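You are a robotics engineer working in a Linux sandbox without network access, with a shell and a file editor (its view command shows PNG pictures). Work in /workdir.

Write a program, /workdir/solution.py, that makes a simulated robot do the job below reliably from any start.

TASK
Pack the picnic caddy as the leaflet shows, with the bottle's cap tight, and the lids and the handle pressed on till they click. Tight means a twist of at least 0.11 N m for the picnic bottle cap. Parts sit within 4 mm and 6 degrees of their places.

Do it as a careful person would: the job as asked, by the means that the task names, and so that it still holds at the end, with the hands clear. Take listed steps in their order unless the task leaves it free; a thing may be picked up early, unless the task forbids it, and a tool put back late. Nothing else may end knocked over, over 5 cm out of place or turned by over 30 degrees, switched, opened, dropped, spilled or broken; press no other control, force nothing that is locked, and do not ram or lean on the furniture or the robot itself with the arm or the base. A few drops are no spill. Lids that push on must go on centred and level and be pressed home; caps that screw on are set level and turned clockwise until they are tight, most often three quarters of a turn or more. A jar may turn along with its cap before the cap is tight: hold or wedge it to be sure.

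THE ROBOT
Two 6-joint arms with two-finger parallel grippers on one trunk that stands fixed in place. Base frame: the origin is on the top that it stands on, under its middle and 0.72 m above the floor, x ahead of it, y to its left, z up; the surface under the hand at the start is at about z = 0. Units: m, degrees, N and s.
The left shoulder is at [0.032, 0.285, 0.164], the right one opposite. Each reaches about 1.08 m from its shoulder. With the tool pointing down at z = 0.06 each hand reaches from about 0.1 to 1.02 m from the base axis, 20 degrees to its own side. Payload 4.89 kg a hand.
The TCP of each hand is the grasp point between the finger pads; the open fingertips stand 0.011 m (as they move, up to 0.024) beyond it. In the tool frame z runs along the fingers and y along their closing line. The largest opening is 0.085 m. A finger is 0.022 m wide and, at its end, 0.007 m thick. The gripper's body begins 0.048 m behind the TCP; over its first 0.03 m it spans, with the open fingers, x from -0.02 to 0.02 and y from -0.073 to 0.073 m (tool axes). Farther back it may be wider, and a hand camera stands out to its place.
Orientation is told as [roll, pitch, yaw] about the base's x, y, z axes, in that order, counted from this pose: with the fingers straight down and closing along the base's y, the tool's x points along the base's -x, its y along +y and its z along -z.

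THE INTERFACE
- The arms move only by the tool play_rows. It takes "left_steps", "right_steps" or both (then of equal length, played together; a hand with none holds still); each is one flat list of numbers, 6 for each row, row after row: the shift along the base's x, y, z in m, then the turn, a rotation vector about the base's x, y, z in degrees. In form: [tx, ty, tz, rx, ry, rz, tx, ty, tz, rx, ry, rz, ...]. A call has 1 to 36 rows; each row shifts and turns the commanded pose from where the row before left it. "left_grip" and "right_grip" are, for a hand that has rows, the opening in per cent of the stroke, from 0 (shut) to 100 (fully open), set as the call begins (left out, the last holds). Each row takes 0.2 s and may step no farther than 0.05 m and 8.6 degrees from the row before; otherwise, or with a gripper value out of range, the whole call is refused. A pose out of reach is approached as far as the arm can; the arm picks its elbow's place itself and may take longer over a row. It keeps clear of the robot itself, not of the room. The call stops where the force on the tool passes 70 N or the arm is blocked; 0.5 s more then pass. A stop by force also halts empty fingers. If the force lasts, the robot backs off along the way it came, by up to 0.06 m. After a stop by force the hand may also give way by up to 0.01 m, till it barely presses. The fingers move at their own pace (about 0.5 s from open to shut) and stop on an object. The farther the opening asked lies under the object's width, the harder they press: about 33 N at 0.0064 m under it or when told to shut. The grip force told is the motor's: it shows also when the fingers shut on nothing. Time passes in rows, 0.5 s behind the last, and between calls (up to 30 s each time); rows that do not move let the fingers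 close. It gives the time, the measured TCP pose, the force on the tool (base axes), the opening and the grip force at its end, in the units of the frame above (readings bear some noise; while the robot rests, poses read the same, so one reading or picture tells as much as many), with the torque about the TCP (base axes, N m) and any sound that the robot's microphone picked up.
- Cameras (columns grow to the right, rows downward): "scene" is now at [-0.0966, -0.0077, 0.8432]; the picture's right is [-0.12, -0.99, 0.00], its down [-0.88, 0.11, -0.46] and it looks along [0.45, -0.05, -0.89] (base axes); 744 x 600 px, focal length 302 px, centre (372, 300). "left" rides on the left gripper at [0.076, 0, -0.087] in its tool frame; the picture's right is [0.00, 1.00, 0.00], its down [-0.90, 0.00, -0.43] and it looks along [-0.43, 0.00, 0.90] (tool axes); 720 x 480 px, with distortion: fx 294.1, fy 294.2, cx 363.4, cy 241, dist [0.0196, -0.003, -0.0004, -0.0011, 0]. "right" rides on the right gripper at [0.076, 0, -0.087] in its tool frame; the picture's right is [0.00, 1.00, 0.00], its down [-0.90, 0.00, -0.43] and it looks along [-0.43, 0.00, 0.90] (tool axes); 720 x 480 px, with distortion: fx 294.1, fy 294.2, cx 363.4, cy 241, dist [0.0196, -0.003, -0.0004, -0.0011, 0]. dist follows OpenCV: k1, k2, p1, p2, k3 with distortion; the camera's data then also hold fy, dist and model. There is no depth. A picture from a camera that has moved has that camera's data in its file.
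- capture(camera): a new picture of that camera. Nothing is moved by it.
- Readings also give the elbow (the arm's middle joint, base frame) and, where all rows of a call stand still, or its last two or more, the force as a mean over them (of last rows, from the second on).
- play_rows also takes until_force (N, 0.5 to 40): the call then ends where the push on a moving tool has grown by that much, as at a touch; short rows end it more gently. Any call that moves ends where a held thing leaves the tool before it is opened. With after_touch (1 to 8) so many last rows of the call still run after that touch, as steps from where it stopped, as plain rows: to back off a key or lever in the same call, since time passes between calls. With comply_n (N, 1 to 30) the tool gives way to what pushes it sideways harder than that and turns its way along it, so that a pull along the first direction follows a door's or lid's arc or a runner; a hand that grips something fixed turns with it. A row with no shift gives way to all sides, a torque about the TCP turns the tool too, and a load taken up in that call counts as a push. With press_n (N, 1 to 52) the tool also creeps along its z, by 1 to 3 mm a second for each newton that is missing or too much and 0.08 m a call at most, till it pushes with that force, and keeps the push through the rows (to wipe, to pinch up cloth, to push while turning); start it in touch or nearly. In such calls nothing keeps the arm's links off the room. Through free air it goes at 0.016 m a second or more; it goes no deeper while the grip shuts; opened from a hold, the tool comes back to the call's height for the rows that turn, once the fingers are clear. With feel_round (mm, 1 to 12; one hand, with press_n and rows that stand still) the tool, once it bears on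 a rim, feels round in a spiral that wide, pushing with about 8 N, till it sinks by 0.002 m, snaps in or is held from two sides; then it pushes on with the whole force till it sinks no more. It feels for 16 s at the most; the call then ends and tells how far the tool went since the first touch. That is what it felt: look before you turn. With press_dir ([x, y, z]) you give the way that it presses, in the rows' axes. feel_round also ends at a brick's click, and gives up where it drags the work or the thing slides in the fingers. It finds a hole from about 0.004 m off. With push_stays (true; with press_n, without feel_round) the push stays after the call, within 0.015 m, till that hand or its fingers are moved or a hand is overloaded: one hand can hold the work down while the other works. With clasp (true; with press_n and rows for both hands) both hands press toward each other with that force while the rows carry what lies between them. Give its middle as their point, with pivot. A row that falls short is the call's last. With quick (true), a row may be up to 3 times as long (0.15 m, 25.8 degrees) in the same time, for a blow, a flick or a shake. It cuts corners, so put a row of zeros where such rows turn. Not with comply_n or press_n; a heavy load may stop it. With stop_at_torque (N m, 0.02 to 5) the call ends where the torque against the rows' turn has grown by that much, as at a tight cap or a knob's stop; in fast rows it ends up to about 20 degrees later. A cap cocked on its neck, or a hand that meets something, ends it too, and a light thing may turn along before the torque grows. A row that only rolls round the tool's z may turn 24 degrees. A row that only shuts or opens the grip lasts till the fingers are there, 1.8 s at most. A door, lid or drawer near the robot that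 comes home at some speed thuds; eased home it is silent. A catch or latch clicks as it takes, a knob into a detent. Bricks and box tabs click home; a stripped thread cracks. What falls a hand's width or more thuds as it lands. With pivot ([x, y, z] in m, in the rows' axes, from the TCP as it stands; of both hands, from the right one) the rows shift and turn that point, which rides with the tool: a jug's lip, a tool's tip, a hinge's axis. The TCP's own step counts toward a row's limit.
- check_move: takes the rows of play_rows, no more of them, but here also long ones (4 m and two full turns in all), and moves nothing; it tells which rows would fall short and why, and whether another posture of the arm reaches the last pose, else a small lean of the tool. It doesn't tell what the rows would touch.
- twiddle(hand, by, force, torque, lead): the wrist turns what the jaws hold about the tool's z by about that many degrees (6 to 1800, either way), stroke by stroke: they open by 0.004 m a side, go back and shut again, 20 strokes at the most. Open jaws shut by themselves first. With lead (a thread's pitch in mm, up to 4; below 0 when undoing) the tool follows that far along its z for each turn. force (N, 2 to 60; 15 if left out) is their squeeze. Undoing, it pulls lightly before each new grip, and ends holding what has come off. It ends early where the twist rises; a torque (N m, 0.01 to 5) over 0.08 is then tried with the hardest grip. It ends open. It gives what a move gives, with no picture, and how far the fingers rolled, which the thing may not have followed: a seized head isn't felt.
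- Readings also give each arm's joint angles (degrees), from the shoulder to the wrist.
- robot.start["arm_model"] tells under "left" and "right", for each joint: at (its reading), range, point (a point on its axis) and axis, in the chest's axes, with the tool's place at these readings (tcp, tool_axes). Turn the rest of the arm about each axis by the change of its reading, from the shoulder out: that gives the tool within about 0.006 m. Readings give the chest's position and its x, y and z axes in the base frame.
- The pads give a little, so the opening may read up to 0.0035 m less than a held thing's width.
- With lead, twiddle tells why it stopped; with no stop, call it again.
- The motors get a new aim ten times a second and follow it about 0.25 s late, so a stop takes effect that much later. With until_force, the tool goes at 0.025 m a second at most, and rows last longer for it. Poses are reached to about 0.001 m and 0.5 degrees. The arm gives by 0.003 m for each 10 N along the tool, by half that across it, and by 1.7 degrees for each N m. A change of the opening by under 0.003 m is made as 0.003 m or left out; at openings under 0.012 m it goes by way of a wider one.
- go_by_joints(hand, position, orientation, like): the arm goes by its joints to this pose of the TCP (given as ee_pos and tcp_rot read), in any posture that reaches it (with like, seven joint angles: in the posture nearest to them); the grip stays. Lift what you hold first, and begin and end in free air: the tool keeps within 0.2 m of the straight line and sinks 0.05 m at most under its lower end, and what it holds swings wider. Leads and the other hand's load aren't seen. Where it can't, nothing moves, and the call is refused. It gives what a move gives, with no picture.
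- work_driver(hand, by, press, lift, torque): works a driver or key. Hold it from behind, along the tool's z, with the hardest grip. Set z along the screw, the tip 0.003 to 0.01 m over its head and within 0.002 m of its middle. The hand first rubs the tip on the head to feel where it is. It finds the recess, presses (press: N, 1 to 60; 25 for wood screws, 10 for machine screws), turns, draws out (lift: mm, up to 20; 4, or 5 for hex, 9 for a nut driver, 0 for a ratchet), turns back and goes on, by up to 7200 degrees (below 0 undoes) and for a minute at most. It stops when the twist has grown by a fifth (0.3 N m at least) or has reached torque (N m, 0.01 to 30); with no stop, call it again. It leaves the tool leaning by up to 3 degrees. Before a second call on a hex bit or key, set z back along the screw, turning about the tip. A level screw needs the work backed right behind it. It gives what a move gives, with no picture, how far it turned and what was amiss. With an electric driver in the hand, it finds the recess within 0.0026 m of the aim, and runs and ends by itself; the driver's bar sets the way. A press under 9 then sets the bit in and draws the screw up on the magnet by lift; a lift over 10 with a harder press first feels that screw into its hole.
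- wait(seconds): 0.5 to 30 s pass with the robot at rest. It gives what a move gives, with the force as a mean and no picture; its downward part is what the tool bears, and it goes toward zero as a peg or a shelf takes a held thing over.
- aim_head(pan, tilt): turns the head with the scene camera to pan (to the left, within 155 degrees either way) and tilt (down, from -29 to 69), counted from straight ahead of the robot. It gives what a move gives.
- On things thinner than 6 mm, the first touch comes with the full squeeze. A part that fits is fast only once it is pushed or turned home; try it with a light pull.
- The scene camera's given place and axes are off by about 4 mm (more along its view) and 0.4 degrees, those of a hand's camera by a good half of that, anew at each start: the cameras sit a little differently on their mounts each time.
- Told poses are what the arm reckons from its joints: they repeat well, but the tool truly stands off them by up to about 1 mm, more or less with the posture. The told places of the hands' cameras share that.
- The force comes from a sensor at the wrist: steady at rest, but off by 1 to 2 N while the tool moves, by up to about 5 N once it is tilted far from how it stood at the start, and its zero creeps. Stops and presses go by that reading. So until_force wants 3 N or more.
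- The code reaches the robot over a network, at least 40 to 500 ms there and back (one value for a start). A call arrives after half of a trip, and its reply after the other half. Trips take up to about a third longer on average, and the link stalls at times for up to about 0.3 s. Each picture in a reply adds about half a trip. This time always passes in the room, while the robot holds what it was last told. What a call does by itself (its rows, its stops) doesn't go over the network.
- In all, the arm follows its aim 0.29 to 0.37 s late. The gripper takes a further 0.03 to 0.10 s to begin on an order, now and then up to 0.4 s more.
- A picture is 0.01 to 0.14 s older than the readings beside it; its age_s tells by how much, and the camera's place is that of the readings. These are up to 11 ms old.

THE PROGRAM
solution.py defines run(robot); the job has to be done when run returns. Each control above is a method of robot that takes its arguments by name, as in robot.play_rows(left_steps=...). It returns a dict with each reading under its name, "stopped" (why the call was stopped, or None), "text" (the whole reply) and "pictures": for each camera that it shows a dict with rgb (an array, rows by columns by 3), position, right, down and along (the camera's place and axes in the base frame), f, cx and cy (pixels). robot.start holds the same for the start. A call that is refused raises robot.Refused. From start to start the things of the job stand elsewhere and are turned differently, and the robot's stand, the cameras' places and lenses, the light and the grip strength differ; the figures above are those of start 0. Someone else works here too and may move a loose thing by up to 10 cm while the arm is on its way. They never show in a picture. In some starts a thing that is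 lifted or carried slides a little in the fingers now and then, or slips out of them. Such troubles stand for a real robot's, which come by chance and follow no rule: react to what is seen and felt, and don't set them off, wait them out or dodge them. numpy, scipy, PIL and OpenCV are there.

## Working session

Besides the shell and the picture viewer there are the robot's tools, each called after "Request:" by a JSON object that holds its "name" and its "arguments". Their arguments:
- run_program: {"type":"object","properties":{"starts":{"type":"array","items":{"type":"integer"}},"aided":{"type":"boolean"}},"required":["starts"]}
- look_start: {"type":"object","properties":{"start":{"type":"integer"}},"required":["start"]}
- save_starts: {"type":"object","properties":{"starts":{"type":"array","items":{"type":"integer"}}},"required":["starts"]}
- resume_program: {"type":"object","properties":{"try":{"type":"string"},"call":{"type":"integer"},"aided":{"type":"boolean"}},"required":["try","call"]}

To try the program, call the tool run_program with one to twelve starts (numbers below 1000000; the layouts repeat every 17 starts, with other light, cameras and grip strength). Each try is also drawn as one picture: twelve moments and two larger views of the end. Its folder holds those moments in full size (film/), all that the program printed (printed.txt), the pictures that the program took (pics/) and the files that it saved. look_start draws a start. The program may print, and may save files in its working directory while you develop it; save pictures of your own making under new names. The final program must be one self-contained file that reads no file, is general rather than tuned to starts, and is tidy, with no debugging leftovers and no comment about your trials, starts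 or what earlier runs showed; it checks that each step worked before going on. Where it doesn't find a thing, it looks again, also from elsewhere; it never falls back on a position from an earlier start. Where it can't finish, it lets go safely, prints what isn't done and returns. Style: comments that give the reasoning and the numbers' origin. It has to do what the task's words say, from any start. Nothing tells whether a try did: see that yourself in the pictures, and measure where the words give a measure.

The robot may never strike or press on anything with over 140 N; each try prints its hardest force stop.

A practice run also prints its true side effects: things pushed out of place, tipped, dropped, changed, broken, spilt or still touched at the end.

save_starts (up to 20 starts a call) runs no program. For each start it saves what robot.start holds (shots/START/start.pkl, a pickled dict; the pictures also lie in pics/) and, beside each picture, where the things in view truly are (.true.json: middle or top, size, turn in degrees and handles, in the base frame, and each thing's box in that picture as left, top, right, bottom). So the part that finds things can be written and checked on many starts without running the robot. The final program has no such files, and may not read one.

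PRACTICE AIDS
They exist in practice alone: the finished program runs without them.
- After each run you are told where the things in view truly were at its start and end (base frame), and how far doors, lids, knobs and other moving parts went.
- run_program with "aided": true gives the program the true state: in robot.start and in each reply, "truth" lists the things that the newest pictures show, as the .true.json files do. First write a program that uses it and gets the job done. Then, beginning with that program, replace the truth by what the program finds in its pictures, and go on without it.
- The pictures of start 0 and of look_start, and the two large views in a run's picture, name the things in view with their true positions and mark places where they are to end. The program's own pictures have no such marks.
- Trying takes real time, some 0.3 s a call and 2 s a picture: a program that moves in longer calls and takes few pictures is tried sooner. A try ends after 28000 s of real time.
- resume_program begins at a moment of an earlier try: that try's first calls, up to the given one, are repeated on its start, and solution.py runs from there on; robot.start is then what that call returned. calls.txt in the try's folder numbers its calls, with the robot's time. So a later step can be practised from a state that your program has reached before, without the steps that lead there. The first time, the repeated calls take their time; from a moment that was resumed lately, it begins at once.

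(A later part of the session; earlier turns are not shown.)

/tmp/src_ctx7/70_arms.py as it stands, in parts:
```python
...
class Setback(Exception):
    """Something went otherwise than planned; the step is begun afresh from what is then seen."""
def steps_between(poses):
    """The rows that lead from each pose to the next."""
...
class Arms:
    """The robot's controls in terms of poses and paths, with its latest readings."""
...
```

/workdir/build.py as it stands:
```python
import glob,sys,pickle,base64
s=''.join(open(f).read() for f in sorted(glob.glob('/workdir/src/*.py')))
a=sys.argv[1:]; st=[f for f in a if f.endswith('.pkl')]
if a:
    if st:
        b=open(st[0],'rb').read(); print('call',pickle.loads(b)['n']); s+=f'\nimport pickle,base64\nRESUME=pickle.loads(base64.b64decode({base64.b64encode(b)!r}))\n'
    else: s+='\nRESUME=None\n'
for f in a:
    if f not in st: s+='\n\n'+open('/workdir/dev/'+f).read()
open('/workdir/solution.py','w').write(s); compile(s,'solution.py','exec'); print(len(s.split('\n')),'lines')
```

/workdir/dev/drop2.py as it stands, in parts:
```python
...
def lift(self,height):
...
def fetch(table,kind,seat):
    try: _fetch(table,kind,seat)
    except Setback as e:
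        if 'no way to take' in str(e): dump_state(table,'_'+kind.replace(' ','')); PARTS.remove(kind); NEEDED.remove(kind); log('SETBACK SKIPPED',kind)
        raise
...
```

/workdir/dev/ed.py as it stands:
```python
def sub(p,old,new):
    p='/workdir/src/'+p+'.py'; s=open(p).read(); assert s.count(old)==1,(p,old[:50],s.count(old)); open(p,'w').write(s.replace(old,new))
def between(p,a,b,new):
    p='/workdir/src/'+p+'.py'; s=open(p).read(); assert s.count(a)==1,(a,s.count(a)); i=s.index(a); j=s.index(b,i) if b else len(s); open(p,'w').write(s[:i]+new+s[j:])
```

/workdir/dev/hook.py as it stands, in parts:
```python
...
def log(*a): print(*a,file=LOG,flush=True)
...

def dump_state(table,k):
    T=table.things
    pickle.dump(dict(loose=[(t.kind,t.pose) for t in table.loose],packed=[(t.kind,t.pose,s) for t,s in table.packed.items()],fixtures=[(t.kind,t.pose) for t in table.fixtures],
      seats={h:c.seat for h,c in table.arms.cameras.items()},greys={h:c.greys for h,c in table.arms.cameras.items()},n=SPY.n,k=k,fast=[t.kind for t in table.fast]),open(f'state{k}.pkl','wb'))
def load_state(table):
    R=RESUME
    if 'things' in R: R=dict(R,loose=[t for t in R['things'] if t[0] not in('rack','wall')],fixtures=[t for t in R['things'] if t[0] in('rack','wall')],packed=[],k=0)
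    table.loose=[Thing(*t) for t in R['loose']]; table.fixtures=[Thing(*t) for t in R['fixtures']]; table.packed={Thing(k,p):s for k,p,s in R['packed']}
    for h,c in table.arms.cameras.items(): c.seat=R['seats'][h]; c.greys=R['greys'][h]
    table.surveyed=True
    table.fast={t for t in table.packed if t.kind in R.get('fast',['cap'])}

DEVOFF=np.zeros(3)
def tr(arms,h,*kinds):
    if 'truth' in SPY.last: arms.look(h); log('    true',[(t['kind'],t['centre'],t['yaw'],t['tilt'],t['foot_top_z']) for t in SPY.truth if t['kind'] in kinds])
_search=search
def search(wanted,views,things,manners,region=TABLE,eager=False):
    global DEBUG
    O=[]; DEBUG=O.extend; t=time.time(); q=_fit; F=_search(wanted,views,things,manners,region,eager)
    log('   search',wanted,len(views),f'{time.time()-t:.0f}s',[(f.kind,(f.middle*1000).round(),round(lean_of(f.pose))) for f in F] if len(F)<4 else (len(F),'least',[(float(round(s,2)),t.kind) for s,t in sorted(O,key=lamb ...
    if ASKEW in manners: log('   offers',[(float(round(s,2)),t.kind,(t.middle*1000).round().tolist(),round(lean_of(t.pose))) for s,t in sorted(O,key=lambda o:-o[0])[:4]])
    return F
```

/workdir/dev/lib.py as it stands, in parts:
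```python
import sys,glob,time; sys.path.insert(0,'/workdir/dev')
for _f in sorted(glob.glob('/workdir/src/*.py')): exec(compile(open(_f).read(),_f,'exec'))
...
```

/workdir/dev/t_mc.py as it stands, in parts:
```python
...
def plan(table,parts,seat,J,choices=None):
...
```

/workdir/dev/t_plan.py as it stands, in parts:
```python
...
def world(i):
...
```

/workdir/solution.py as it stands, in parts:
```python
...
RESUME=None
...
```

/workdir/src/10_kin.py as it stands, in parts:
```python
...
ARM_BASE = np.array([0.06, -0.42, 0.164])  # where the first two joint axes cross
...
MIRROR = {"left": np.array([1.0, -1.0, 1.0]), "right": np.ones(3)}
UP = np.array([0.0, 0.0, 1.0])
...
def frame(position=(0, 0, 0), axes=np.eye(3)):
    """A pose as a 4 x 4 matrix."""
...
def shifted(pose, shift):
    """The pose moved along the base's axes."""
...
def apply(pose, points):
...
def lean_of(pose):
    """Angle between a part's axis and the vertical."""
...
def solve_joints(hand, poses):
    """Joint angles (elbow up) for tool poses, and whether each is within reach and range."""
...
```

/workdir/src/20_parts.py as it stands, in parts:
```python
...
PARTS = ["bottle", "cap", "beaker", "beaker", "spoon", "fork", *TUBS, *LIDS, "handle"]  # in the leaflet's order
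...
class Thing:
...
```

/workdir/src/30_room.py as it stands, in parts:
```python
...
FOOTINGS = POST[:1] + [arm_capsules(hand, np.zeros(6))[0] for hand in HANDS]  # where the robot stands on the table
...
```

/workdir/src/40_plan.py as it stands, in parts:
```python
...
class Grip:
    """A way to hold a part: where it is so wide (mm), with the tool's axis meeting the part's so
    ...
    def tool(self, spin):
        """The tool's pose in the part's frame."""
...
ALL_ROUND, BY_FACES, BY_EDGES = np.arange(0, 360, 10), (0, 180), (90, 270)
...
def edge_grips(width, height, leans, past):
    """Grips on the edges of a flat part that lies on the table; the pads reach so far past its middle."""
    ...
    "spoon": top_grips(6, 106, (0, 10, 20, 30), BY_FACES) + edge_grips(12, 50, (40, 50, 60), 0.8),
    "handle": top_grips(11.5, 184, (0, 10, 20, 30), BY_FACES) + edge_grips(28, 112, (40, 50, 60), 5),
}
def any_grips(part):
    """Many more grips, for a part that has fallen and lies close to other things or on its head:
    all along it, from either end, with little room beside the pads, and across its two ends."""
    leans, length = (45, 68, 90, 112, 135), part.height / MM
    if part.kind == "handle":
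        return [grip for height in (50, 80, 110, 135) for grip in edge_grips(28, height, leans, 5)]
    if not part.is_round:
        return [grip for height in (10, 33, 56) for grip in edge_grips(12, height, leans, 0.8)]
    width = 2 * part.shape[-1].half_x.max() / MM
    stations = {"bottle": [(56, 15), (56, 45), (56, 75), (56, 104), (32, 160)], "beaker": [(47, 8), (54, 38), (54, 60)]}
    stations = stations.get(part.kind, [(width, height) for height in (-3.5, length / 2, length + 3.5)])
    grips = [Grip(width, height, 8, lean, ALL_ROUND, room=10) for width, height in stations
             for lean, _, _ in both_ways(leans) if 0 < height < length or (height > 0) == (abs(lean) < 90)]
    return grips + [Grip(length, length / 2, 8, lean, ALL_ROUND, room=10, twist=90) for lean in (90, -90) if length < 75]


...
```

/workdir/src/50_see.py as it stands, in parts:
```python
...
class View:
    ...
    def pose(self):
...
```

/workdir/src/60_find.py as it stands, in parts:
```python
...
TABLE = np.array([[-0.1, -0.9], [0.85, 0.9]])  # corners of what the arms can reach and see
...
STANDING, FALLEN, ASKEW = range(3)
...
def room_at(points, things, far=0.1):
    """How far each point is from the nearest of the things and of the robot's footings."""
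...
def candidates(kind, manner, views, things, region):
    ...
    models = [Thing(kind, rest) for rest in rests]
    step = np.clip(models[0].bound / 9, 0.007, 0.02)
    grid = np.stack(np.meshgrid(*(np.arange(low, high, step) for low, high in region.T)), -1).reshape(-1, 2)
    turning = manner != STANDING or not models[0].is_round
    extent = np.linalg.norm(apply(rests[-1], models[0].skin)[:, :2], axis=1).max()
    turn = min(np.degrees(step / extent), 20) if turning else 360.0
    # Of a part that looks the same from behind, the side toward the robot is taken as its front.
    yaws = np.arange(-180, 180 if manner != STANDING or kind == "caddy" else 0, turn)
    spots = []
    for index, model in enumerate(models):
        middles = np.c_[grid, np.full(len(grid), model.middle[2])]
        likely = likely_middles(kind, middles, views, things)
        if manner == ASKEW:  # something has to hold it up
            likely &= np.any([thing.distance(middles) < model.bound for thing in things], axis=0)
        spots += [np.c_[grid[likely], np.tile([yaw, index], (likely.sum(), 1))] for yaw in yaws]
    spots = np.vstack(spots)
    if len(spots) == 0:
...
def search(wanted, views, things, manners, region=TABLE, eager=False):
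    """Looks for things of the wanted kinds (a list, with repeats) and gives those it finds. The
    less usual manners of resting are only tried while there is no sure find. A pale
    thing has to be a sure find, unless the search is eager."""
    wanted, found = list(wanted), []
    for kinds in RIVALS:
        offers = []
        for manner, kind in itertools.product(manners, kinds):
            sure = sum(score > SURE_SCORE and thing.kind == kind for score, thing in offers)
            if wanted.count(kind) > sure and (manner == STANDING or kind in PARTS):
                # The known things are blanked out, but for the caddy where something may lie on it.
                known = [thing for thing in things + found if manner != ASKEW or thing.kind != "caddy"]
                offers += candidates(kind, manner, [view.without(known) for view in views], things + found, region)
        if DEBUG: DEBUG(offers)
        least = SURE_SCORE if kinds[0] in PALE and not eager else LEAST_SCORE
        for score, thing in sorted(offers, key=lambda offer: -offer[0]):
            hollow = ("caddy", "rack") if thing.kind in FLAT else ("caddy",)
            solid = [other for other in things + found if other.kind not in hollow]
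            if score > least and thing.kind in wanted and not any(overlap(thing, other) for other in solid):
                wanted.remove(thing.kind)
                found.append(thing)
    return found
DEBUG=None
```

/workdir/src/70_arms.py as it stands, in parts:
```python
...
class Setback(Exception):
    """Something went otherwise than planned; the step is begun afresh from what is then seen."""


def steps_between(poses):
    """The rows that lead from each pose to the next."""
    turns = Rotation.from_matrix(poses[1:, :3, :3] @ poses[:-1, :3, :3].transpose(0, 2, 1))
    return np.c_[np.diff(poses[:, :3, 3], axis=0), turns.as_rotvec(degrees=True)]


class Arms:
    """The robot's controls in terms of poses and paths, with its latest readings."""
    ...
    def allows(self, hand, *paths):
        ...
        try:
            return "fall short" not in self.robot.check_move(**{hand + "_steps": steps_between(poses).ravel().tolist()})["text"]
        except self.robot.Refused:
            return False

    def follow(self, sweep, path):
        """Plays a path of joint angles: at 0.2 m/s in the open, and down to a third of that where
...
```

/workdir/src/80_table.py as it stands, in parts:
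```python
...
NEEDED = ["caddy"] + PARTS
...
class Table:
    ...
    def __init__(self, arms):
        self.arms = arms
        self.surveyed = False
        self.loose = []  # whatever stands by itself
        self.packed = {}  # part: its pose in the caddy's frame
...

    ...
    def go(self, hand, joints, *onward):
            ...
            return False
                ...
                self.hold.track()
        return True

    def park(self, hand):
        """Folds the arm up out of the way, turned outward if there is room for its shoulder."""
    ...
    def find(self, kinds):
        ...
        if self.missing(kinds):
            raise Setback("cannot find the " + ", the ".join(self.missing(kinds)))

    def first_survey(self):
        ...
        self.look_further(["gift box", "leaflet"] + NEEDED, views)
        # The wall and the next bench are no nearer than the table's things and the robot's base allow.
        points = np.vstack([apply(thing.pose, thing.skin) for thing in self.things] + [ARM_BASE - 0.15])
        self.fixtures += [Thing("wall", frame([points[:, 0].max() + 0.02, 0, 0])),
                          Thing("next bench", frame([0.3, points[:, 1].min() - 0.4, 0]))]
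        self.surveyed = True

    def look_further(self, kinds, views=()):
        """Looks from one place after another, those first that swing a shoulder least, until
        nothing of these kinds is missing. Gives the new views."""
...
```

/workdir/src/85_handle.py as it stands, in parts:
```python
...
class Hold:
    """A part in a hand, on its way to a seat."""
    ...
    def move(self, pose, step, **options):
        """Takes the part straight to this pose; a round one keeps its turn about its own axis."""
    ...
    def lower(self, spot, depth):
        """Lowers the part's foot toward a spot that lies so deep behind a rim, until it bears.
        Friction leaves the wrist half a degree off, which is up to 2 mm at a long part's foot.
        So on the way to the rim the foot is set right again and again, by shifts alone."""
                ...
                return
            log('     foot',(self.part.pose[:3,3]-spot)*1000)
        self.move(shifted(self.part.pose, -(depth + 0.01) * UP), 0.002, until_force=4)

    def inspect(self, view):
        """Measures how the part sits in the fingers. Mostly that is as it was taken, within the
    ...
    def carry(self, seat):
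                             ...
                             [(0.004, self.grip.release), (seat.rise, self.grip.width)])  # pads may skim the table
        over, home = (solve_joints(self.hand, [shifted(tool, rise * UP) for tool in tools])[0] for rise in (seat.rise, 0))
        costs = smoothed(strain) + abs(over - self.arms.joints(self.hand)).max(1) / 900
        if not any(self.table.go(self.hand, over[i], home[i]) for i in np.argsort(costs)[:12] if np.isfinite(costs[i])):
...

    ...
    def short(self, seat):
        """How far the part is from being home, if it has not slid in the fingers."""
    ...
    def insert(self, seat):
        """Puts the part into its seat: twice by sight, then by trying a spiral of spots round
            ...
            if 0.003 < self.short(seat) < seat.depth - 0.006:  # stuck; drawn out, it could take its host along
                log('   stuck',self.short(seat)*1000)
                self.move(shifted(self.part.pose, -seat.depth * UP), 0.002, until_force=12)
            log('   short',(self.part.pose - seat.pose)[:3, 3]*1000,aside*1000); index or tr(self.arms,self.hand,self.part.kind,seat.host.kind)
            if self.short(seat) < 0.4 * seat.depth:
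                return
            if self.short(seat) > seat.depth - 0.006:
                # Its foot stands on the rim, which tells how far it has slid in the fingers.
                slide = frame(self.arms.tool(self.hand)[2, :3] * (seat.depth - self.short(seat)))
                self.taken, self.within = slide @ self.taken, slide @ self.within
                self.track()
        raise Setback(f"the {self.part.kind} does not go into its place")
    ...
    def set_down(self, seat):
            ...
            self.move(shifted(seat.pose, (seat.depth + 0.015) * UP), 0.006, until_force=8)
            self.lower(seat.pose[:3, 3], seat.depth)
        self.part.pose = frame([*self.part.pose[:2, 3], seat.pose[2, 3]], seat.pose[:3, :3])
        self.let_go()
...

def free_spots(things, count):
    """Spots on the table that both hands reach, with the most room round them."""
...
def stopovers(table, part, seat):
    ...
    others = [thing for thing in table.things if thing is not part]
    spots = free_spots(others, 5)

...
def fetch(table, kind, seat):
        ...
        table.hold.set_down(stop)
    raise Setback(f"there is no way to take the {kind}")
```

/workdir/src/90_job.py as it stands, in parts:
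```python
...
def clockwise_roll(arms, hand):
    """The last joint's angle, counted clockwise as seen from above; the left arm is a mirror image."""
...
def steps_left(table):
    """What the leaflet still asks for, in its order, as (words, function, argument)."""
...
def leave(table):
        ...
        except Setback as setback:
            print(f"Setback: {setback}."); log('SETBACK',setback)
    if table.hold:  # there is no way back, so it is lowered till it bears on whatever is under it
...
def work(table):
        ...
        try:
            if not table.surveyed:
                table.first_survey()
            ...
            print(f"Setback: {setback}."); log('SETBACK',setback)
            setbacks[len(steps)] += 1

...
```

```bash
cd /workdir && export OMP_NUM_THREADS=1 OPENBLAS_NUM_THREADS=1 && cp -r src src_bak9 && cat > /tmp/e.py <<'E'
import sys,re; sys.path.insert(0,'/workdir/dev')
from ed import *
# handle widths
sub('40_plan','''edge_grips(28, 112, (40, 50, 60), 5),''','''edge_grips(32, 112, (40, 50, 60), 5),''')
sub('40_plan','''    if part.kind == "handle":
        return [grip for height in (50, 80, 110, 135) for grip in edge_grips(28, height, leans, 5)]''',
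'''    if part.kind == "handle":  # to the fingers its stem is a wedge, 40 mm wide at the collar and 28 at the loop
        return [grip for width, height in ((38, 52), (35, 82), (32, 112), (30, 135))
                for grip in edge_grips(width, height, leans, 5)]''')
# bearing, slide probe
sub('85_handle','''        """Lowers the part's foot toward a spot that lies so deep behind a rim, until it bears.
''','''        """Lowers the part's foot toward a spot that lies so deep behind a rim, and tells whether it bore.
''')
sub('85_handle','''                return
            log('     foot',(self.part.pose[:3,3]-spot)*1000)
        self.move(shifted(self.part.pose, -(depth + 0.01) * UP), 0.002, until_force=4)
''','''                return True
        return bool(self.move(shifted(self.part.pose, -(depth + 0.01) * UP), 0.002, until_force=4))
''')
sub('85_handle','''                log('   stuck',self.short(seat)*1000)
''','')
sub('85_handle','''            log('   short',(self.part.pose - seat.pose)[:3, 3]*1000,aside*1000); index or tr(self.arms,self.hand,self.part.kind,seat.host.kind)
            if self.short(seat) < 0.4 * seat.depth:
                return
''','''            if self.short(seat) < 0.4 * seat.depth:
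                return
            if self.short(seat) < seat.depth - 0.006 and not self.part.is_round:
                # It may be home and have slid a long way in the fingers. A touch beside the slot will tell.
                self.lift(seat.rise - self.short(seat))
                self.lower(apply(seat.pose, [0, 0.005, 0]), seat.depth)
''')
sub('85_handle','''            self.lower(seat.pose[:3, 3], seat.depth)
        self.part.pose =''','''            if not self.lower(seat.pose[:3, 3], seat.depth):
                raise Setback(f"there is nothing under the {self.part.kind} to set it on")
        self.part.pose =''')
between('85_handle','def free_spots(things, count):','    spots = []','''def free_spots(things, ground, count):
    """Spots on the ground that both hands reach, with the most room round them."""
    grid = np.stack(np.meshgrid(np.arange(0.2, 0.61, 0.02), np.arange(-0.3, 0.51, 0.02), 0.02), -1).reshape(-1, 3)
    inside = np.array([cv2.pointPolygonTest(ground, spot[:2], True) for spot in grid])
    # Close to its own footing an arm is clumsy, and close to the table's edge a part could roll off.
    room = np.min([room_at(grid, things, 0.3), room_at(grid, []) / 2, inside], axis=0)
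''')
sub('85_handle','free_spots(others, 5)','free_spots(others, table.ground, 5)')
sub('80_table','''        self.surveyed = False
''','''        self.ground = None  # once surveyed: the outline within which there is table for sure
''')
between('80_table','''        # The wall and the next bench are no nearer''','''
    def look_further''','''        # The table reaches at least as far as its things and the robot's footings; the wall and the
        # next bench lie beyond.
        points = np.vstack([apply(thing.pose, thing.skin) for thing in self.things]
                           + [(ARM_BASE - 0.15) * MIRROR["right"]] + [ends for ends, _ in FOOTINGS])
        self.fixtures += [Thing("wall", frame([points[:, 0].max() + 0.02, 0, 0])),
                          Thing("next bench", frame([0.3, points[:, 1].min() - 0.4, 0]))]
        self.ground = cv2.convexHull(points[:, :2].astype(np.float32))
''')
sub('80_table','''        points = np.vstack([apply(thing.pose, thing.skin) for thing in self.things]
                           + [(ARM_BASE - 0.15) * MIRROR["right"]] + [ends for ends, _ in FOOTINGS])
        self.fixtures += [Thing("wall", frame([points[:, 0].max() + 0.02, 0, 0])),
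                          Thing("next bench", frame([0.3, points[:, 1].min() - 0.4, 0]))]
''','''        points = np.vstack([apply(thing.pose, thing.skin) for thing in self.things] + [ends for ends, _ in FOOTINGS])
        self.fixtures += [Thing("wall", frame([points[:, 0].max() + 0.02, 0, 0])),
                          Thing("next bench", frame([0.3, min(points[:, 1].min(), ARM_BASE[1] - 0.15) - 0.4, 0]))]
''')
sub('90_job','if not table.surveyed:','if table.ground is None:')
# weights
sub('70_arms','''    """Something went otherwise than planned; the step is begun afresh from what is then seen."""
''','''    """Something went otherwise than planned; the step is begun afresh from what is then seen."""

    weight = 1


class Impasse(Setback):
    """Every way has been tried, so one more round is the most that may help."""

    weight = 4
''')
sub('80_table','raise Setback("cannot find the "','raise Impasse("cannot find the "')
sub('85_handle','raise Setback(f"there is no way to take the {kind}")','raise Impasse(f"there is no way to take the {kind}")')
sub('90_job','setbacks[len(steps)] += 1','setbacks[len(steps)] += setback.weight')
# debugging lines out
sub('60_find','        if DEBUG: DEBUG(offers)\n','')
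sub('60_find','DEBUG=None\n','')
for f in ('70_arms','85_handle','90_job'):
    p=f'/workdir/src/{f}.py'; s=open(p).read()
    s=s.replace("; log('SETBACK',setback)","")
    s=re.sub(r"(?m)^ *(log\(|tr\(|if RESUME).*\n","",s); open(p,'w').write(s)
E
python /tmp/e.py && grep -n "log(\|tr(\|SPY\|RESUME\|DEBUG\|dump_state\|surveyed" src/*.py | grep -v "str(\|np.log(" ; awk 'length>120{print FILENAME": "FNR": "length}' src/*.py; cat dev/t_plan.py dev/lib.py | head -60
```

```text
src/50_see.py:26:# Colours as ranges of log(red / green) and log(green / blue), wide enough for shade and gloss.
src/70_arms.py:35:            self.readings = getattr(self.robot, control)(**arguments)
src/80_table.py:17:        self.ground = None  # once surveyed: the outline within which there is table for sure
src/40_plan.py: 77: 121
src/70_arms.py: 87: 128
src/85_handle.py: 82: 122
from lib import *
class FakeArms: pass
def world(i):
    table=Table(None); T=true_things(truth(i)); table.loose=[t for t in T if t.kind!='rack']; table.fixtures=[t for t in T if t.kind=='rack']
    points=np.vstack([apply(t.pose,t.skin) for t in T]+[ARM_BASE-0.15])
    table.fixtures+=[Thing("wall",frame([points[:,0].max()+0.02,0,0])),Thing("next bench",frame([0.3,points[:,1].min()-0.4,0]))]
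    return table
def best(table,parts,goal,rise,J,choices=None):
    P=sorted([p for part in parts for p in transfer_plans(table.things,part,goal,rise,choices)],key=lambda p:p.cost)
    for n,p in enumerate(P[:24]):
        if find_paths(p,table.things,J,rise): return p,f'{p.hand[0]}{p.grip.lean}/{p.cost:.1f}'+(f'#{n}' if n else '')
    return None,f'FAIL({len(P)})'
if __name__=='__main__':
  for i in map(int,sys.argv[1:]):
    table=world(i); J={h:posture(2,0.36,0.37,90) for h in HANDS}; line=[]; t0=time.time()
    for k in PARTS:
        seat=seat_for(table,k); parts=[t for t in table.loose if t.kind==k]
        p,s=best(table,parts,seat.pose,seat.rise,J); line.append(f'{k[0]+k.split()[-1][:3]}:'+s)
        if p: J[OTHER[p.hand]]=p.park[-1]; J[p.hand]=solve_joints(p.hand,shifted(p.place,HOVER*UP))[0][0]
        part=p.part if p else parts[0]; table.put(part,seat.pose)
        if k=='cap': line.append('turn:'+best(table,[part],part.pose,HOVER,J,[g for g in GRIPS['cap'] if g.lean==0])[1])
    print(i,f'{time.time()-t0:.0f}s',' '.join(line),flush=True)
import sys,glob,time; sys.path.insert(0,'/workdir/dev')
for _f in sorted(glob.glob('/workdir/src/*.py')): exec(compile(open(_f).read(),_f,'exec'))
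from data import *
from layouts import RUNS,KIND,truth
import pickle
np.set_printoptions(precision=3,suppress=True,linewidth=170)
def true_things(T):
    out=[]
    for t in T:
        k={'box':'gift box'}.get(t['kind'],t['kind']); c=np.array(t['centre'])
        R=rot_z(t['yaw'])
        if t['tilt']>45: R=rot_z(t['yaw']-90)@rot_y(90)
        th=Thing(k,frame(c,R)); th.pose=frame(c-R[:,2]*th.height/2,R); out.append(th)
        if k in FLAT: out.append(Thing('rack',frame(c*[1,1,0],R)))
    return out
_a=np.radians(25.5); MOUNT=frame([0.0757,0,-0.087],np.array([[0,1,0],[-np.cos(_a),0,-np.sin(_a)],[-np.sin(_a),0,np.cos(_a)]]).T)
_Camera=Camera
class Camera(_Camera):
    def __init__(s): s.seat=MOUNT.copy(); s.greys=[]
```

```bash
cd /workdir && export OMP_NUM_THREADS=1 OPENBLAS_NUM_THREADS=1 && cat > /tmp/e.py <<'E'
import sys,re; sys.path.insert(0,'/workdir/dev')
from ed import *
sub('40_plan','''    return grips + [Grip(length, length / 2, 8, lean, ALL_ROUND, room=10, twist=90) for lean in (90, -90) if length < 75]
''','''    if length < 75:
        grips += [Grip(length, length / 2, 8, lean, ALL_ROUND, room=10, twist=90) for lean in (90, -90)]
    return grips
''')
sub('70_arms','''        try:
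            return "fall short" not in self.robot.check_move(**{hand + "_steps": steps_between(poses).ravel().tolist()})["text"]
        except self.robot.Refused:
            return False
''','''        try:
            reply = self.robot.check_move(**{hand + "_steps": steps_between(poses).ravel().tolist()})
        except self.robot.Refused:
            return False
        return "fall short" not in reply["text"]
''')
sub('85_handle','''        over, home = (solve_joints(self.hand, [shifted(tool, rise * UP) for tool in tools])[0] for rise in (seat.rise, 0))
''','''        over = solve_joints(self.hand, [shifted(tool, seat.rise * UP) for tool in tools])[0]
        home = solve_joints(self.hand, tools)[0]
''')
p='/workdir/dev/hook.py'; s=open(p).read()
s=s[:s.index('def dump_state')]+'''def dump_state(table,k):
    pickle.dump(dict(loose=[(t.kind,t.pose) for t in table.loose],packed=[(t.kind,t.pose,s) for t,s in table.packed.items()],fixtures=[(t.kind,t.pose) for t in table.fixtures],ground=table.ground,
      seats={h:c.seat for h,c in table.arms.cameras.items()},greys={h:c.greys for h,c in table.arms.cameras.items()},n=SPY.n,k=k,fast=[t.kind for t in table.fast]),open(f'state{k}.pkl','wb'))
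_work=work
def work(table):
    R=RESUME
    if R:
        table.loose=[Thing(*t) for t in R['loose']]; table.fixtures=[Thing(*t) for t in R['fixtures']]; table.packed={Thing(k,p):s for k,p,s in R['packed']}
        for h,c in table.arms.cameras.items(): c.seat=R['seats'][h]; c.greys=R['greys'][h]
        table.ground=R['ground']; table.fast={t for t in table.packed if t.kind in R['fast']}
    _work(table)
def logged(f,words):
    def g(table,a):
        SPY.tag=getattr(a,'kind',a); log('==',words,'the',SPY.tag); dump_state(table,len(steps_left(table))); return f(table,a)
    return g
pack,tighten,press_home=logged(pack,'pack'),logged(tighten,'tighten'),logged(press_home,'press')
_print=print
def print(*a,**k):
    _print(*a,**k)
    if str(a[0]).startswith('Setback: '): log('SETBACK',a[0][9:-1])
_find_paths=find_paths
def find_paths(plan,*a):
    r=_find_paths(plan,*a)
    if r: log('   plan',plan.hand,'lean',plan.grip.lean,'cost',round(plan.cost,2))
    return r
_lower=Hold.lower; _set_down=Hold.set_down
def lower(self,spot,depth):
    r=_lower(self,spot,depth); log('   short',(self.part.pose[:3,3]-spot)*1000); return r
def set_down(self,seat):
    log('   stopover',seat.pose[:3,3]*1000,lean_of(seat.pose)); _set_down(self,seat)
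Hold.lower=lower; Hold.set_down=set_down
_press=Arms.press
def press(self,hand,force,rows,**k):
    a=clockwise_roll(self,hand); r=_press(self,hand,force,rows,**k)
    if k: log('   cap turned',clockwise_roll(self,hand)-a,'z',self.tool(hand)[2,3]*1000,r)
    return r
Arms.press=press
_search=search; _candidates=candidates; O=[]
def candidates(*a):
    r=_candidates(*a); O.extend(r); return r
def search(wanted,views,things,manners,region=TABLE,eager=False):
    O.clear(); t=time.time(); F=_search(wanted,views,things,manners,region,eager)
    log('   search',wanted,len(views),f'{time.time()-t:.0f}s',[(f.kind,(f.middle*1000).round(),round(lean_of(f.pose))) for f in F] if len(F)<4 else (len(F),'least',[(float(round(s,2)),t.kind) for s,t in sorted(O,key=lambda o:o[0]) if t in F][:3]))
    if ASKEW in manners: log('   offers',[(float(round(s,2)),t.kind,(t.middle*1000).round().tolist(),round(lean_of(t.pose))) for s,t in sorted(O,key=lambda o:-o[0])[:4]])
    return F
'''
open(p,'w').write(s)
s=open('/workdir/sm').read().replace('''l=l" turned "int($3)" sank "substr($5,1,4)" T"$NF''','''l=l" "int($3)($NF=="None"?"":"!")'''); open('/workdir/sm','w').write(s)
s=open('/workdir/dev/drop2.py').read().replace("PARTS.remove(kind); NEEDED.remove(kind);","[(PARTS.remove(k),NEEDED.remove(k)) for k in {kind,kind.replace('tub','lid')}];"); open('/workdir/dev/drop2.py','w').write(s)
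s=open('/workdir/dev/t_plan.py').read().replace("    return table\n","    table.ground=cv2.convexHull(np.vstack([apply(t.pose,t.skin) for t in T]+[e for e,_ in FOOTINGS])[:,:2].astype(np.float32))\n    return table\n",1); open('/workdir/dev/t_plan.py','w').write(s)
E
python /tmp/e.py && awk 'length>120{print FILENAME": "FNR": "length}' src/*.py; python build.py hook.py && cd dev && cat > t_spots.py <<'E'
from t_plan import *
for i in range(17):
    t=world(i); S=free_spots(t.things,t.ground,5); P=np.c_[S,np.full(5,0.02)]
    print(i,[f'{s[0]:.2f},{s[1]:.2f}:{r*1000:.0f}/{cv2.pointPolygonTest(t.ground,s,True)*1000:.0f}' for s,r in zip(S,room_at(P,t.things,0.3))])
E
python t_spots.py; cat t_mc.py | head -40
```

```text
2108 lines
0 ['0.46,0.26:107/104', '0.60,-0.20:99/200', '0.38,-0.28:84/260', '0.48,0.00:78/319', '0.32,0.18:72/202']
1 ['0.30,0.24:101/117', '0.20,-0.20:88/170', '0.22,-0.02:86/215', '0.50,0.22:87/84', '0.42,0.00:79/318']
2 ['0.40,-0.22:142/357', '0.60,-0.14:129/188', '0.48,0.18:95/298', '0.26,-0.24:87/223', '0.48,0.40:85/83']
3 ['0.60,-0.30:173/192', '0.60,-0.16:153/188', '0.48,0.34:96/83', '0.22,-0.24:87/184', '0.38,0.22:82/203']
4 ['0.48,-0.30:131/128', '0.56,-0.08:116/227', '0.28,0.04:116/272', '0.34,-0.30:124/125', '0.46,0.44:102/178']
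5 ['0.20,0.12:102/181', '0.52,-0.14:77/264', '0.38,0.26:75/83', '0.20,-0.02:69/195', '0.50,0.06:67/251']
6 ['0.56,-0.28:116/233', '0.28,-0.14:104/257', '0.42,0.40:100/95', '0.38,-0.24:83/279', '0.24,0.28:65/175']
7 ['0.38,-0.22:103/306', '0.60,-0.16:102/198', '0.20,-0.20:99/170', '0.22,0.22:87/187', '0.50,0.36:82/100']
8 ['0.60,-0.10:155/187', '0.22,0.16:106/195', '0.40,-0.28:92/282', '0.48,-0.16:81/309', '0.24,-0.26:69/201']
9 ['0.56,-0.26:126/243', '0.36,0.32:129/139', '0.22,0.20:91/190', '0.20,-0.14:90/178', '0.50,0.30:84/151']
10 ['0.38,-0.30:104/258', '0.50,0.28:102/125', '0.32,0.14:89/276', '0.20,-0.22:79/167', '0.20,0.24:87/164']
11 ['0.58,-0.30:130/170', '0.30,-0.24:99/263', '0.30,0.32:92/110', '0.60,-0.06:67/148', '0.46,0.06:63/287']
12 ['0.26,0.00:106/257', '0.32,0.16:91/208', '0.50,0.00:91/277', '0.60,-0.24:80/84', '0.30,0.30:80/74']
13 ['0.30,-0.22:114/266', '0.42,0.28:109/162', '0.20,0.18:81/173', '0.60,-0.14:66/138', '0.40,-0.12:64/337']
14 ['0.26,0.08:112/246', '0.48,-0.10:101/308', '0.40,0.12:90/237', '0.40,0.28:80/80', '0.20,0.20:75/170']
15 ['0.60,-0.30:132/195', '0.30,0.10:96/283', '0.46,-0.28:96/293', '0.42,0.36:91/103', '0.50,0.24:89/219']
16 ['0.46,0.06:91/288', '0.30,-0.04:87/291', '0.42,0.30:89/83', '0.60,-0.30:79/155', '0.60,-0.16:79/155']
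# Monte-Carlo of awkward parts: python t_mc.py MODE SEED layouts..   MODE: slide | lie | flip
from t_plan import *
mode=sys.argv[1]; rng=np.random.default_rng(int(sys.argv[2])); stats=collections.Counter()
def plan(table,parts,seat,J,choices=None):
    P=sorted([p for part in parts for p in transfer_plans(table.things,part,seat.pose,seat.rise,choices)],key=lambda p:p.cost)
    return next((p for p in P[:24] if find_paths(p,table.things,J,seat.rise)),None)
def sim(table,part,seat,J):
    out=''
    for _ in range(5):
        if part.kind in table.unsure and is_level(part.pose): table.unsure.clear()
        if part.kind not in table.unsure:
            p=plan(table,[part],seat,J)
            if p: return out+f'{p.hand[0]}{p.grip.lean}',True
        for stop,choices in stopovers(table,part,seat):
            p=plan(table,[part],stop,J,choices)
            if p: break
        else: break
        part.pose=stop.pose; out+=f'{p.hand[0]}{p.grip.lean}{"t"*(p.grip.twist>0)}>'+('S' if stop.host else 'U' if is_level(stop.pose) else 'L')+'>'
    gap,who=min((t.distance(apply(part.pose,part.skin)).min(),t.kind) for t in table.things if t is not part)
    return out+f'FAIL[{who} {gap*1000:.0f} at {part.middle[0]:.2f},{part.middle[1]:.2f} picks {len(transfer_plans(table.things,part,part.pose,0.01,any_grips(part)))}]',False
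for i in map(int,sys.argv[3:]):
    table=world(i); J={h:posture(-20,PARK_REACH,PARK_HEIGHT,90) for h in HANDS}; line=[]; t0=time.time()
    for k in PARTS:
        seat=seat_for(table,k); part=[t for t in table.loose if t.kind==k][-1]; home=part.pose; table.unsure=set()
        if not(mode=='slide' and k in FLAT or mode=='flip' and k in FLAT+('bottle',)):
            for _ in range(300):
                if mode=='slide': part.pose=shifted(home,rot_z(rng.uniform(0,360))@[rng.uniform(0.04,0.1),0,0])
                else:
                    rests=[r for r in resting_poses(k,FALLEN) if not is_level(r)] if mode=='lie' else [frame(part.height*UP,rot_y(180))]
                    s=rng.random(); xy=home[:2,3]*s+seat.pose[:2,3]*(1-s)+rng.normal(0,0.04,2)
                    part.pose=placed(rests,np.array([[*xy,rng.uniform(0,360),rng.integers(len(rests))]]))[0]
                    if k in ENDS_ALIKE: table.unsure={k}
                P=apply(part.pose,part.skin)
                if all(t.distance(P).min()>(0.015 if mode=='slide' else 0) for t in table.things if t is not part) and all(capsule_distance(P[None],*c).min()>0.01 for c in POST+[arm_capsules(h,np.zeros(6))[0] for h in HANDS]): break
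            if mode=='lie' and part.is_round and rng.random()<0.7:  # rolls till it meets something
                d=unit(np.cross(part.pose[:3,2],UP))*rng.choice([-1,1])*0.002
                for _ in range(50):
                    P=apply(shifted(part.pose,d),part.skin)
                    if any(t.distance(P).min()<0 for t in table.things if t is not part) or any(capsule_distance(P[None],*c).min()<0 for c in POST+[arm_capsules(h,np.zeros(6))[0] for h in HANDS]): break
                    part.pose=shifted(part.pose,d)
```

Request:
{"name": "run_program", "arguments": {"starts": [90,96,99,100,101,87]}}

```text
start 90: the program ran to its end; ended at 825 s after 381 calls; force stops 0; side effects: none; picture: runs/031_start90/film.png
truly, at the start (base frame, m): picnic caddy middle [0.365, -0.232, 0.018], turned -87.0 degrees; small picnic tub middle [0.442, -0.007, 0.025], turned -122.0 degrees; medium picnic tub middle [0.476, 0.234, 0.03], turned -132.0 degrees; large picnic tub middle [0.28, 0.221, 0.035], turned -96.0 degrees; picnic bottle middle [0.588, -0.24, 0.083], turned 175.0 degrees; picnic beaker middle [0.428, -0.439, 0.034], turned 164.0 degrees; picnic beaker middle [0.421, 0.125, 0.034], turned -132.0 degrees; small tub lid middle [0.08, -0.1, 0.007], turned -28.0 degrees; medium tub lid middle [0.198, -0.116, 0.007], turned 1.0 degrees; large tub lid middle [0.299, 0.013, 0.007], turned -52.0 degrees; picnic bottle cap middle [0.145, -0.226, 0.011], turned 89.0 degrees; caddy handle middle [0.42, -0.55, 0.108], turned -90.0 degrees; leaflet middle [0.663, 0.043, 0.133], turned -82.0 degrees; picnic gift box middle [0.71, -0.7, 0.105], turned -86.0 degrees
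truly, at the end (base frame, m): picnic caddy middle [0.365, -0.232, 0.018], turned -87.0 degrees; small picnic tub middle [0.319, -0.155, 0.031], turned -90.0 degrees; medium picnic tub middle [0.323, -0.235, 0.036], turned -119.0 degrees; large picnic tub middle [0.327, -0.315, 0.041], turned -58.0 degrees; picnic bottle middle [0.401, -0.151, 0.089], turned -172.0 degrees; picnic beaker middle [0.409, -0.31, 0.04], turned -164.0 degrees; picnic beaker middle [0.409, -0.31, 0.077], turned -137.0 degrees; picnic fork middle [0.415, -0.208, 0.075], turned -87.0 degrees; picnic spoon middle [0.416, -0.251, 0.074], turned -87.0 degrees; small tub lid middle [0.319, -0.155, 0.053], turned -97.0 degrees; medium tub lid middle [0.323, -0.235, 0.063], turned 63.0 degrees; large tub lid middle [0.327, -0.315, 0.073], turned 11.0 degrees; picnic bottle cap middle [0.401, -0.151, 0.165], turned 78.0 degrees; caddy handle middle [0.365, -0.232, 0.11], turned -87.0 degrees
The caddy is packed.
calls 381 shots 85 sim 825s real 771s

start 96: the program ran to its end; ended at 794 s after 399 calls; force stops 0; side effects: none; picture: runs/031_start96/film.png
truly, at the start (base frame, m): picnic caddy middle [0.355, -0.07, 0.018], turned -16.0 degrees; small picnic tub middle [0.388, 0.104, 0.025], turned 157.0 degrees; medium picnic tub middle [0.413, 0.349, 0.03], turned -118.0 degrees; large picnic tub middle [0.092, 0.234, 0.035], turned 32.0 degrees; picnic bottle middle [0.122, 0.024, 0.083], turned -129.0 degrees; picnic beaker middle [0.558, -0.143, 0.034], turned 59.0 degrees; picnic beaker middle [0.362, 0.214, 0.034], turned 111.0 degrees; picnic fork middle [0.232, -0.406, 0.074], turned -90.0 degrees; picnic spoon middle [0.228, -0.354, 0.073], turned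 -90.0 degrees; small tub lid middle [0.481, 0.193, 0.007], turned 67.0 degrees; medium tub lid middle [0.218, 0.11, 0.007], turned -75.0 degrees; large tub lid middle [0.179, 0.23, 0.007], turned -4.0 degrees; picnic bottle cap middle [0.423, -0.272, 0.011], turned -132.0 degrees; caddy handle middle [0.37, -0.4, 0.108], turned -90.0 degrees; leaflet middle [0.636, 0.225, 0.133], turned -93.0 degrees; picnic gift box middle [0.66, -0.55, 0.105], turned -86.0 degrees
truly, at the end (base frame, m): picnic caddy middle [0.355, -0.07, 0.018], turned -16.0 degrees; medium picnic tub middle [0.344, -0.112, 0.036], turned 116.0 degrees; large picnic tub middle [0.421, -0.133, 0.041], turned 46.0 degrees; picnic bottle middle [0.289, -0.009, 0.089], turned -119.0 degrees; picnic beaker middle [0.442, -0.053, 0.04], turned 81.0 degrees; picnic beaker middle [0.441, -0.052, 0.077], turned 108.0 degrees; picnic fork middle [0.347, -0.016, 0.075], turned -16.0 degrees; picnic spoon middle [0.389, -0.027, 0.074], turned -16.0 degrees; small tub lid middle [0.267, -0.09, 0.053], turned 101.0 degrees; medium tub lid middle [0.344, -0.112, 0.063], turned -21.0 degrees; large tub lid middle [0.421, -0.133, 0.073], turned -39.0 degrees; picnic bottle cap middle [0.289, -0.009, 0.165], turned -157.0 degrees; caddy handle middle [0.355, -0.07, 0.11], turned -16.0 degrees
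Setback: the beaker is not where it was.
The caddy is packed.
calls 399 shots 88 sim 794s real 801s

start 99: the program ran to its end; ended at 901 s after 379 calls; force stops 0; side effects: none; picture: runs/031_start99/film.png
truly, at the start (base frame, m): picnic caddy middle [0.324, -0.241, 0.018], turned 160.0 degrees; small picnic tub middle [0.452, 0.019, 0.025], turned 70.0 degrees; medium picnic tub middle [0.1, 0.111, 0.03], turned 165.0 degrees; large picnic tub middle [0.186, 0.301, 0.035], turned -143.0 degrees; picnic bottle middle [0.583, -0.413, 0.083], turned -139.0 degrees; picnic beaker middle [0.539, -0.223, 0.034], turned 137.0 degrees; picnic beaker middle [0.322, 0.207, 0.034], turned 6.0 degrees; picnic fork middle [0.283, -0.556, 0.074], turned -90.0 degrees; picnic spoon middle [0.278, -0.504, 0.073], turned -90.0 degrees; small tub lid middle [0.282, -0.054, 0.007], turned 178.0 degrees; medium tub lid middle [0.492, 0.225, 0.007], turned -52.0 degrees; large tub lid middle [0.063, -0.09, 0.007], turned -169.0 degrees; caddy handle middle [0.42, -0.55, 0.108], turned -90.0 degrees; leaflet middle [0.679, 0.087, 0.133], turned -91.0 degrees; picnic gift box middle [0.71, -0.7, 0.105], turned -86.0 degrees
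truly, at the end (base frame, m): picnic caddy middle [0.324, -0.241, 0.018], turned 160.0 degrees; medium picnic tub middle [0.34, -0.2, 0.036], turned 15.0 degrees; large picnic tub middle [0.264, -0.173, 0.041], turned 127.0 degrees; picnic bottle middle [0.387, -0.307, 0.089], turned -150.0 degrees; picnic beaker middle [0.237, -0.252, 0.077], turned 167.0 degrees; picnic beaker middle [0.237, -0.252, 0.04], turned -93.0 degrees; picnic fork middle [0.328, -0.295, 0.075], turned 160.0 degrees; picnic spoon middle [0.287, -0.281, 0.074], turned 160.0 degrees; small tub lid middle [0.415, -0.228, 0.053], turned -161.0 degrees; medium tub lid middle [0.34, -0.2, 0.063], turned -42.0 degrees; large tub lid middle [0.264, -0.173, 0.073], turned 122.0 degrees; picnic bottle cap middle [0.387, -0.307, 0.165], turned 47.0 degrees; caddy handle middle [0.324, -0.241, 0.11], turned 161.0 degrees
The caddy is packed.
calls 379 shots 84 sim 900s real 854s

start 100: the program ran to its end; ended at 815 s after 389 calls; force stops 0; side effects: none; picture: runs/031_start100/film.png
truly, at the start (base frame, m): picnic caddy middle [0.289, -0.136, 0.018], turned 130.0 degrees; small picnic tub middle [0.539, 0.343, 0.025], turned -175.0 degrees; medium picnic tub middle [0.401, 0.171, 0.03], turned 78.0 degrees; large picnic tub middle [0.328, 0.285, 0.035], turned 73.0 degrees; picnic bottle middle [0.506, -0.055, 0.083], turned 129.0 degrees; picnic beaker middle [0.509, -0.165, 0.034], turned -69.0 degrees; picnic beaker middle [0.42, 0.071, 0.034], turned -176.0 degrees; picnic fork middle [0.282, -0.406, 0.074], turned -90.0 degrees; picnic spoon middle [0.278, -0.354, 0.073], turned -90.0 degrees; small tub lid middle [0.243, 0.208, 0.007], turned 174.0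 degrees; medium tub lid middle [0.177, 0.095, 0.007], turned -136.0 degrees; large tub lid middle [0.234, 0.442, 0.007], turned 142.0 degrees; picnic bottle cap middle [0.35, -0.497, 0.011], turned -112.0 degrees; caddy handle middle [0.42, -0.4, 0.108], turned -90.0 degrees; leaflet middle [0.685, 0.234, 0.133], turned -89.0 degrees; picnic gift box middle [0.71, -0.55, 0.105], turned -86.0 degrees
truly, at the end (base frame, m): picnic caddy middle [0.289, -0.135, 0.018], turned 130.0 degrees; small picnic tub middle [0.374, -0.169, 0.031], turned 91.0 degrees; medium picnic tub middle [0.323, -0.107, 0.036], turned 97.0 degrees; large picnic tub middle [0.27, -0.046, 0.041], turned -26.0 degrees; picnic bottle middle [0.312, -0.223, 0.089], turned 74.0 degrees; picnic beaker middle [0.208, -0.1, 0.04], turned -62.0 degrees; picnic beaker middle [0.208, -0.1, 0.077], turned 157.0 degrees; picnic fork middle [0.264, -0.184, 0.075], turned 130.0 degrees; picnic spoon middle [0.236, -0.152, 0.074], turned 130.0 degrees; small tub lid middle [0.374, -0.169, 0.053], turned 145.0 degrees; medium tub lid middle [0.323, -0.107, 0.063], turned -156.0 degrees; large tub lid middle [0.27, -0.046, 0.073], turned 22.0 degrees; picnic bottle cap middle [0.312, -0.223, 0.165], turned -109.0 degrees; caddy handle middle [0.289, -0.135, 0.11], turned 130.0 degrees
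The caddy is packed.
calls 389 shots 86 sim 815s real 834s

start 101: the program ran to its end; ended at 761 s after 399 calls; force stops 0; side effects: none; picture: runs/031_start101/film.png
truly, at the start (base frame, m): picnic caddy middle [0.281, -0.241, 0.018], turned 146.0 degrees; small picnic tub middle [0.257, 0.168, 0.025], turned -84.0 degrees; medium picnic tub middle [0.331, 0.37, 0.03], turned 125.0 degrees; large picnic tub middle [0.426, -0.053, 0.035], turned 156.0 degrees; picnic bottle middle [0.519, -0.23, 0.083], turned 143.0 degrees; picnic beaker middle [0.187, -0.05, 0.034], turned -113.0 degrees; picnic beaker middle [0.222, 0.251, 0.034], turned 76.0 degrees; small tub lid middle [0.35, 0.16, 0.007], turned 180.0 degrees; medium tub lid middle [0.437, 0.177, 0.007], turned -91.0 degrees; large tub lid middle [0.256, 0.068, 0.007], turned -53.0 degrees; picnic bottle cap middle [0.443, -0.491, 0.011], turned -56.0 degrees; caddy handle middle [0.37, -0.45, 0.108], turned -90.0 degrees; leaflet middle [0.648, 0.132, 0.133], turned -87.0 degrees; picnic gift box middle [0.66, -0.6, 0.105], turned -86.0 degrees
truly, at the end (base frame, m): picnic caddy middle [0.281, -0.241, 0.018], turned 146.0 degrees; small picnic tub middle [0.372, -0.251, 0.031], turned -98.0 degrees; medium picnic tub middle [0.306, -0.205, 0.036], turned 71.0 degrees; large picnic tub middle [0.239, -0.16, 0.041], turned 132.0 degrees; picnic bottle middle [0.326, -0.319, 0.089], turned 96.0 degrees; picnic beaker middle [0.193, -0.228, 0.04], turned -148.0 degrees; picnic beaker middle [0.193, -0.227, 0.077], turned 32.0 degrees; picnic fork middle [0.271, -0.295, 0.075], turned 146.0 degrees; picnic spoon middle [0.234, -0.27, 0.074], turned 146.0 degrees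; small tub lid middle [0.372, -0.251, 0.053], turned -94.0 degrees; medium tub lid middle [0.306, -0.205, 0.063], turned -95.0 degrees; large tub lid middle [0.239, -0.16, 0.073], turned -86.0 degrees; picnic bottle cap middle [0.326, -0.319, 0.165], turned -55.0 degrees; caddy handle middle [0.281, -0.241, 0.11], turned 146.0 degrees
The caddy is packed.
calls 399 shots 88 sim 761s real 797s

start 87: the program ran to its end; ended at 899 s after 424 calls; force stops 0; side effects: none; picture: runs/031_start87/film.png
truly, at the start (base frame, m): picnic caddy middle [0.37, 0.005, 0.018], turned 176.0 degrees; small picnic tub middle [0.215, -0.136, 0.025], turned 15.0 degrees; medium picnic tub middle [0.392, 0.465, 0.03], turned -51.0 degrees; large picnic tub middle [0.353, 0.281, 0.035], turned -25.0 degrees; picnic bottle middle [0.277, -0.534, 0.083], turned 169.0 degrees; picnic beaker middle [0.558, -0.292, 0.034], turned -50.0 degrees; picnic beaker middle [0.21, 0.162, 0.034], turned 81.0 degrees; picnic fork middle [0.282, -0.406, 0.074], turned -90.0 degrees; picnic spoon middle [0.278, -0.354, 0.073], turned -90.0 degrees; small tub lid middle [0.445, 0.294, 0.007], turned 113.0 degrees; medium tub lid middle [0.278, 0.425, 0.007], turned -129.0 degrees; large tub lid middle [0.219, 0.264, 0.007], turned -47.0 degrees; picnic bottle cap middle [0.145, -0.301, 0.011], turned 32.0 degrees; caddy handle middle [0.42, -0.4, 0.108], turned -90.0 degrees; leaflet middle [0.67, 0.256, 0.133], turned -91.0 degrees
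truly, at the end (base frame, m): picnic caddy middle [0.37, 0.005, 0.018], turned 176.0 degrees; small picnic tub middle [0.453, 0.04, 0.031], turned -71.0 degrees; medium picnic tub middle [0.375, 0.048, 0.036], turned -75.0 degrees; large picnic tub middle [0.294, 0.054, 0.041], turned -19.0 degrees; picnic bottle middle [0.448, -0.04, 0.089], turned -23.0 degrees; picnic beaker middle [0.288, -0.03, 0.077], turned 40.0 degrees; picnic beaker middle [0.288, -0.029, 0.04], turned 57.0 degrees; picnic fork middle [0.388, -0.045, 0.075], turned 176.0 degrees; picnic spoon middle [0.345, -0.043, 0.074], turned 176.0 degrees; small tub lid middle [0.453, 0.04, 0.053], turned 49.0 degrees; medium tub lid middle [0.375, 0.048, 0.063], turned -103.0 degrees; large tub lid middle [0.294, 0.054, 0.073], turned -61.0 degrees; picnic bottle cap middle [0.448, -0.04, 0.165], turned 101.0 degrees; caddy handle middle [0.37, 0.005, 0.11], turned 176.0 degrees
Setback: the beaker is not where it was.
Setback: the small tub has slipped out of the fingers.
The caddy is packed.
calls 424 shots 95 sim 899s real 880s
```

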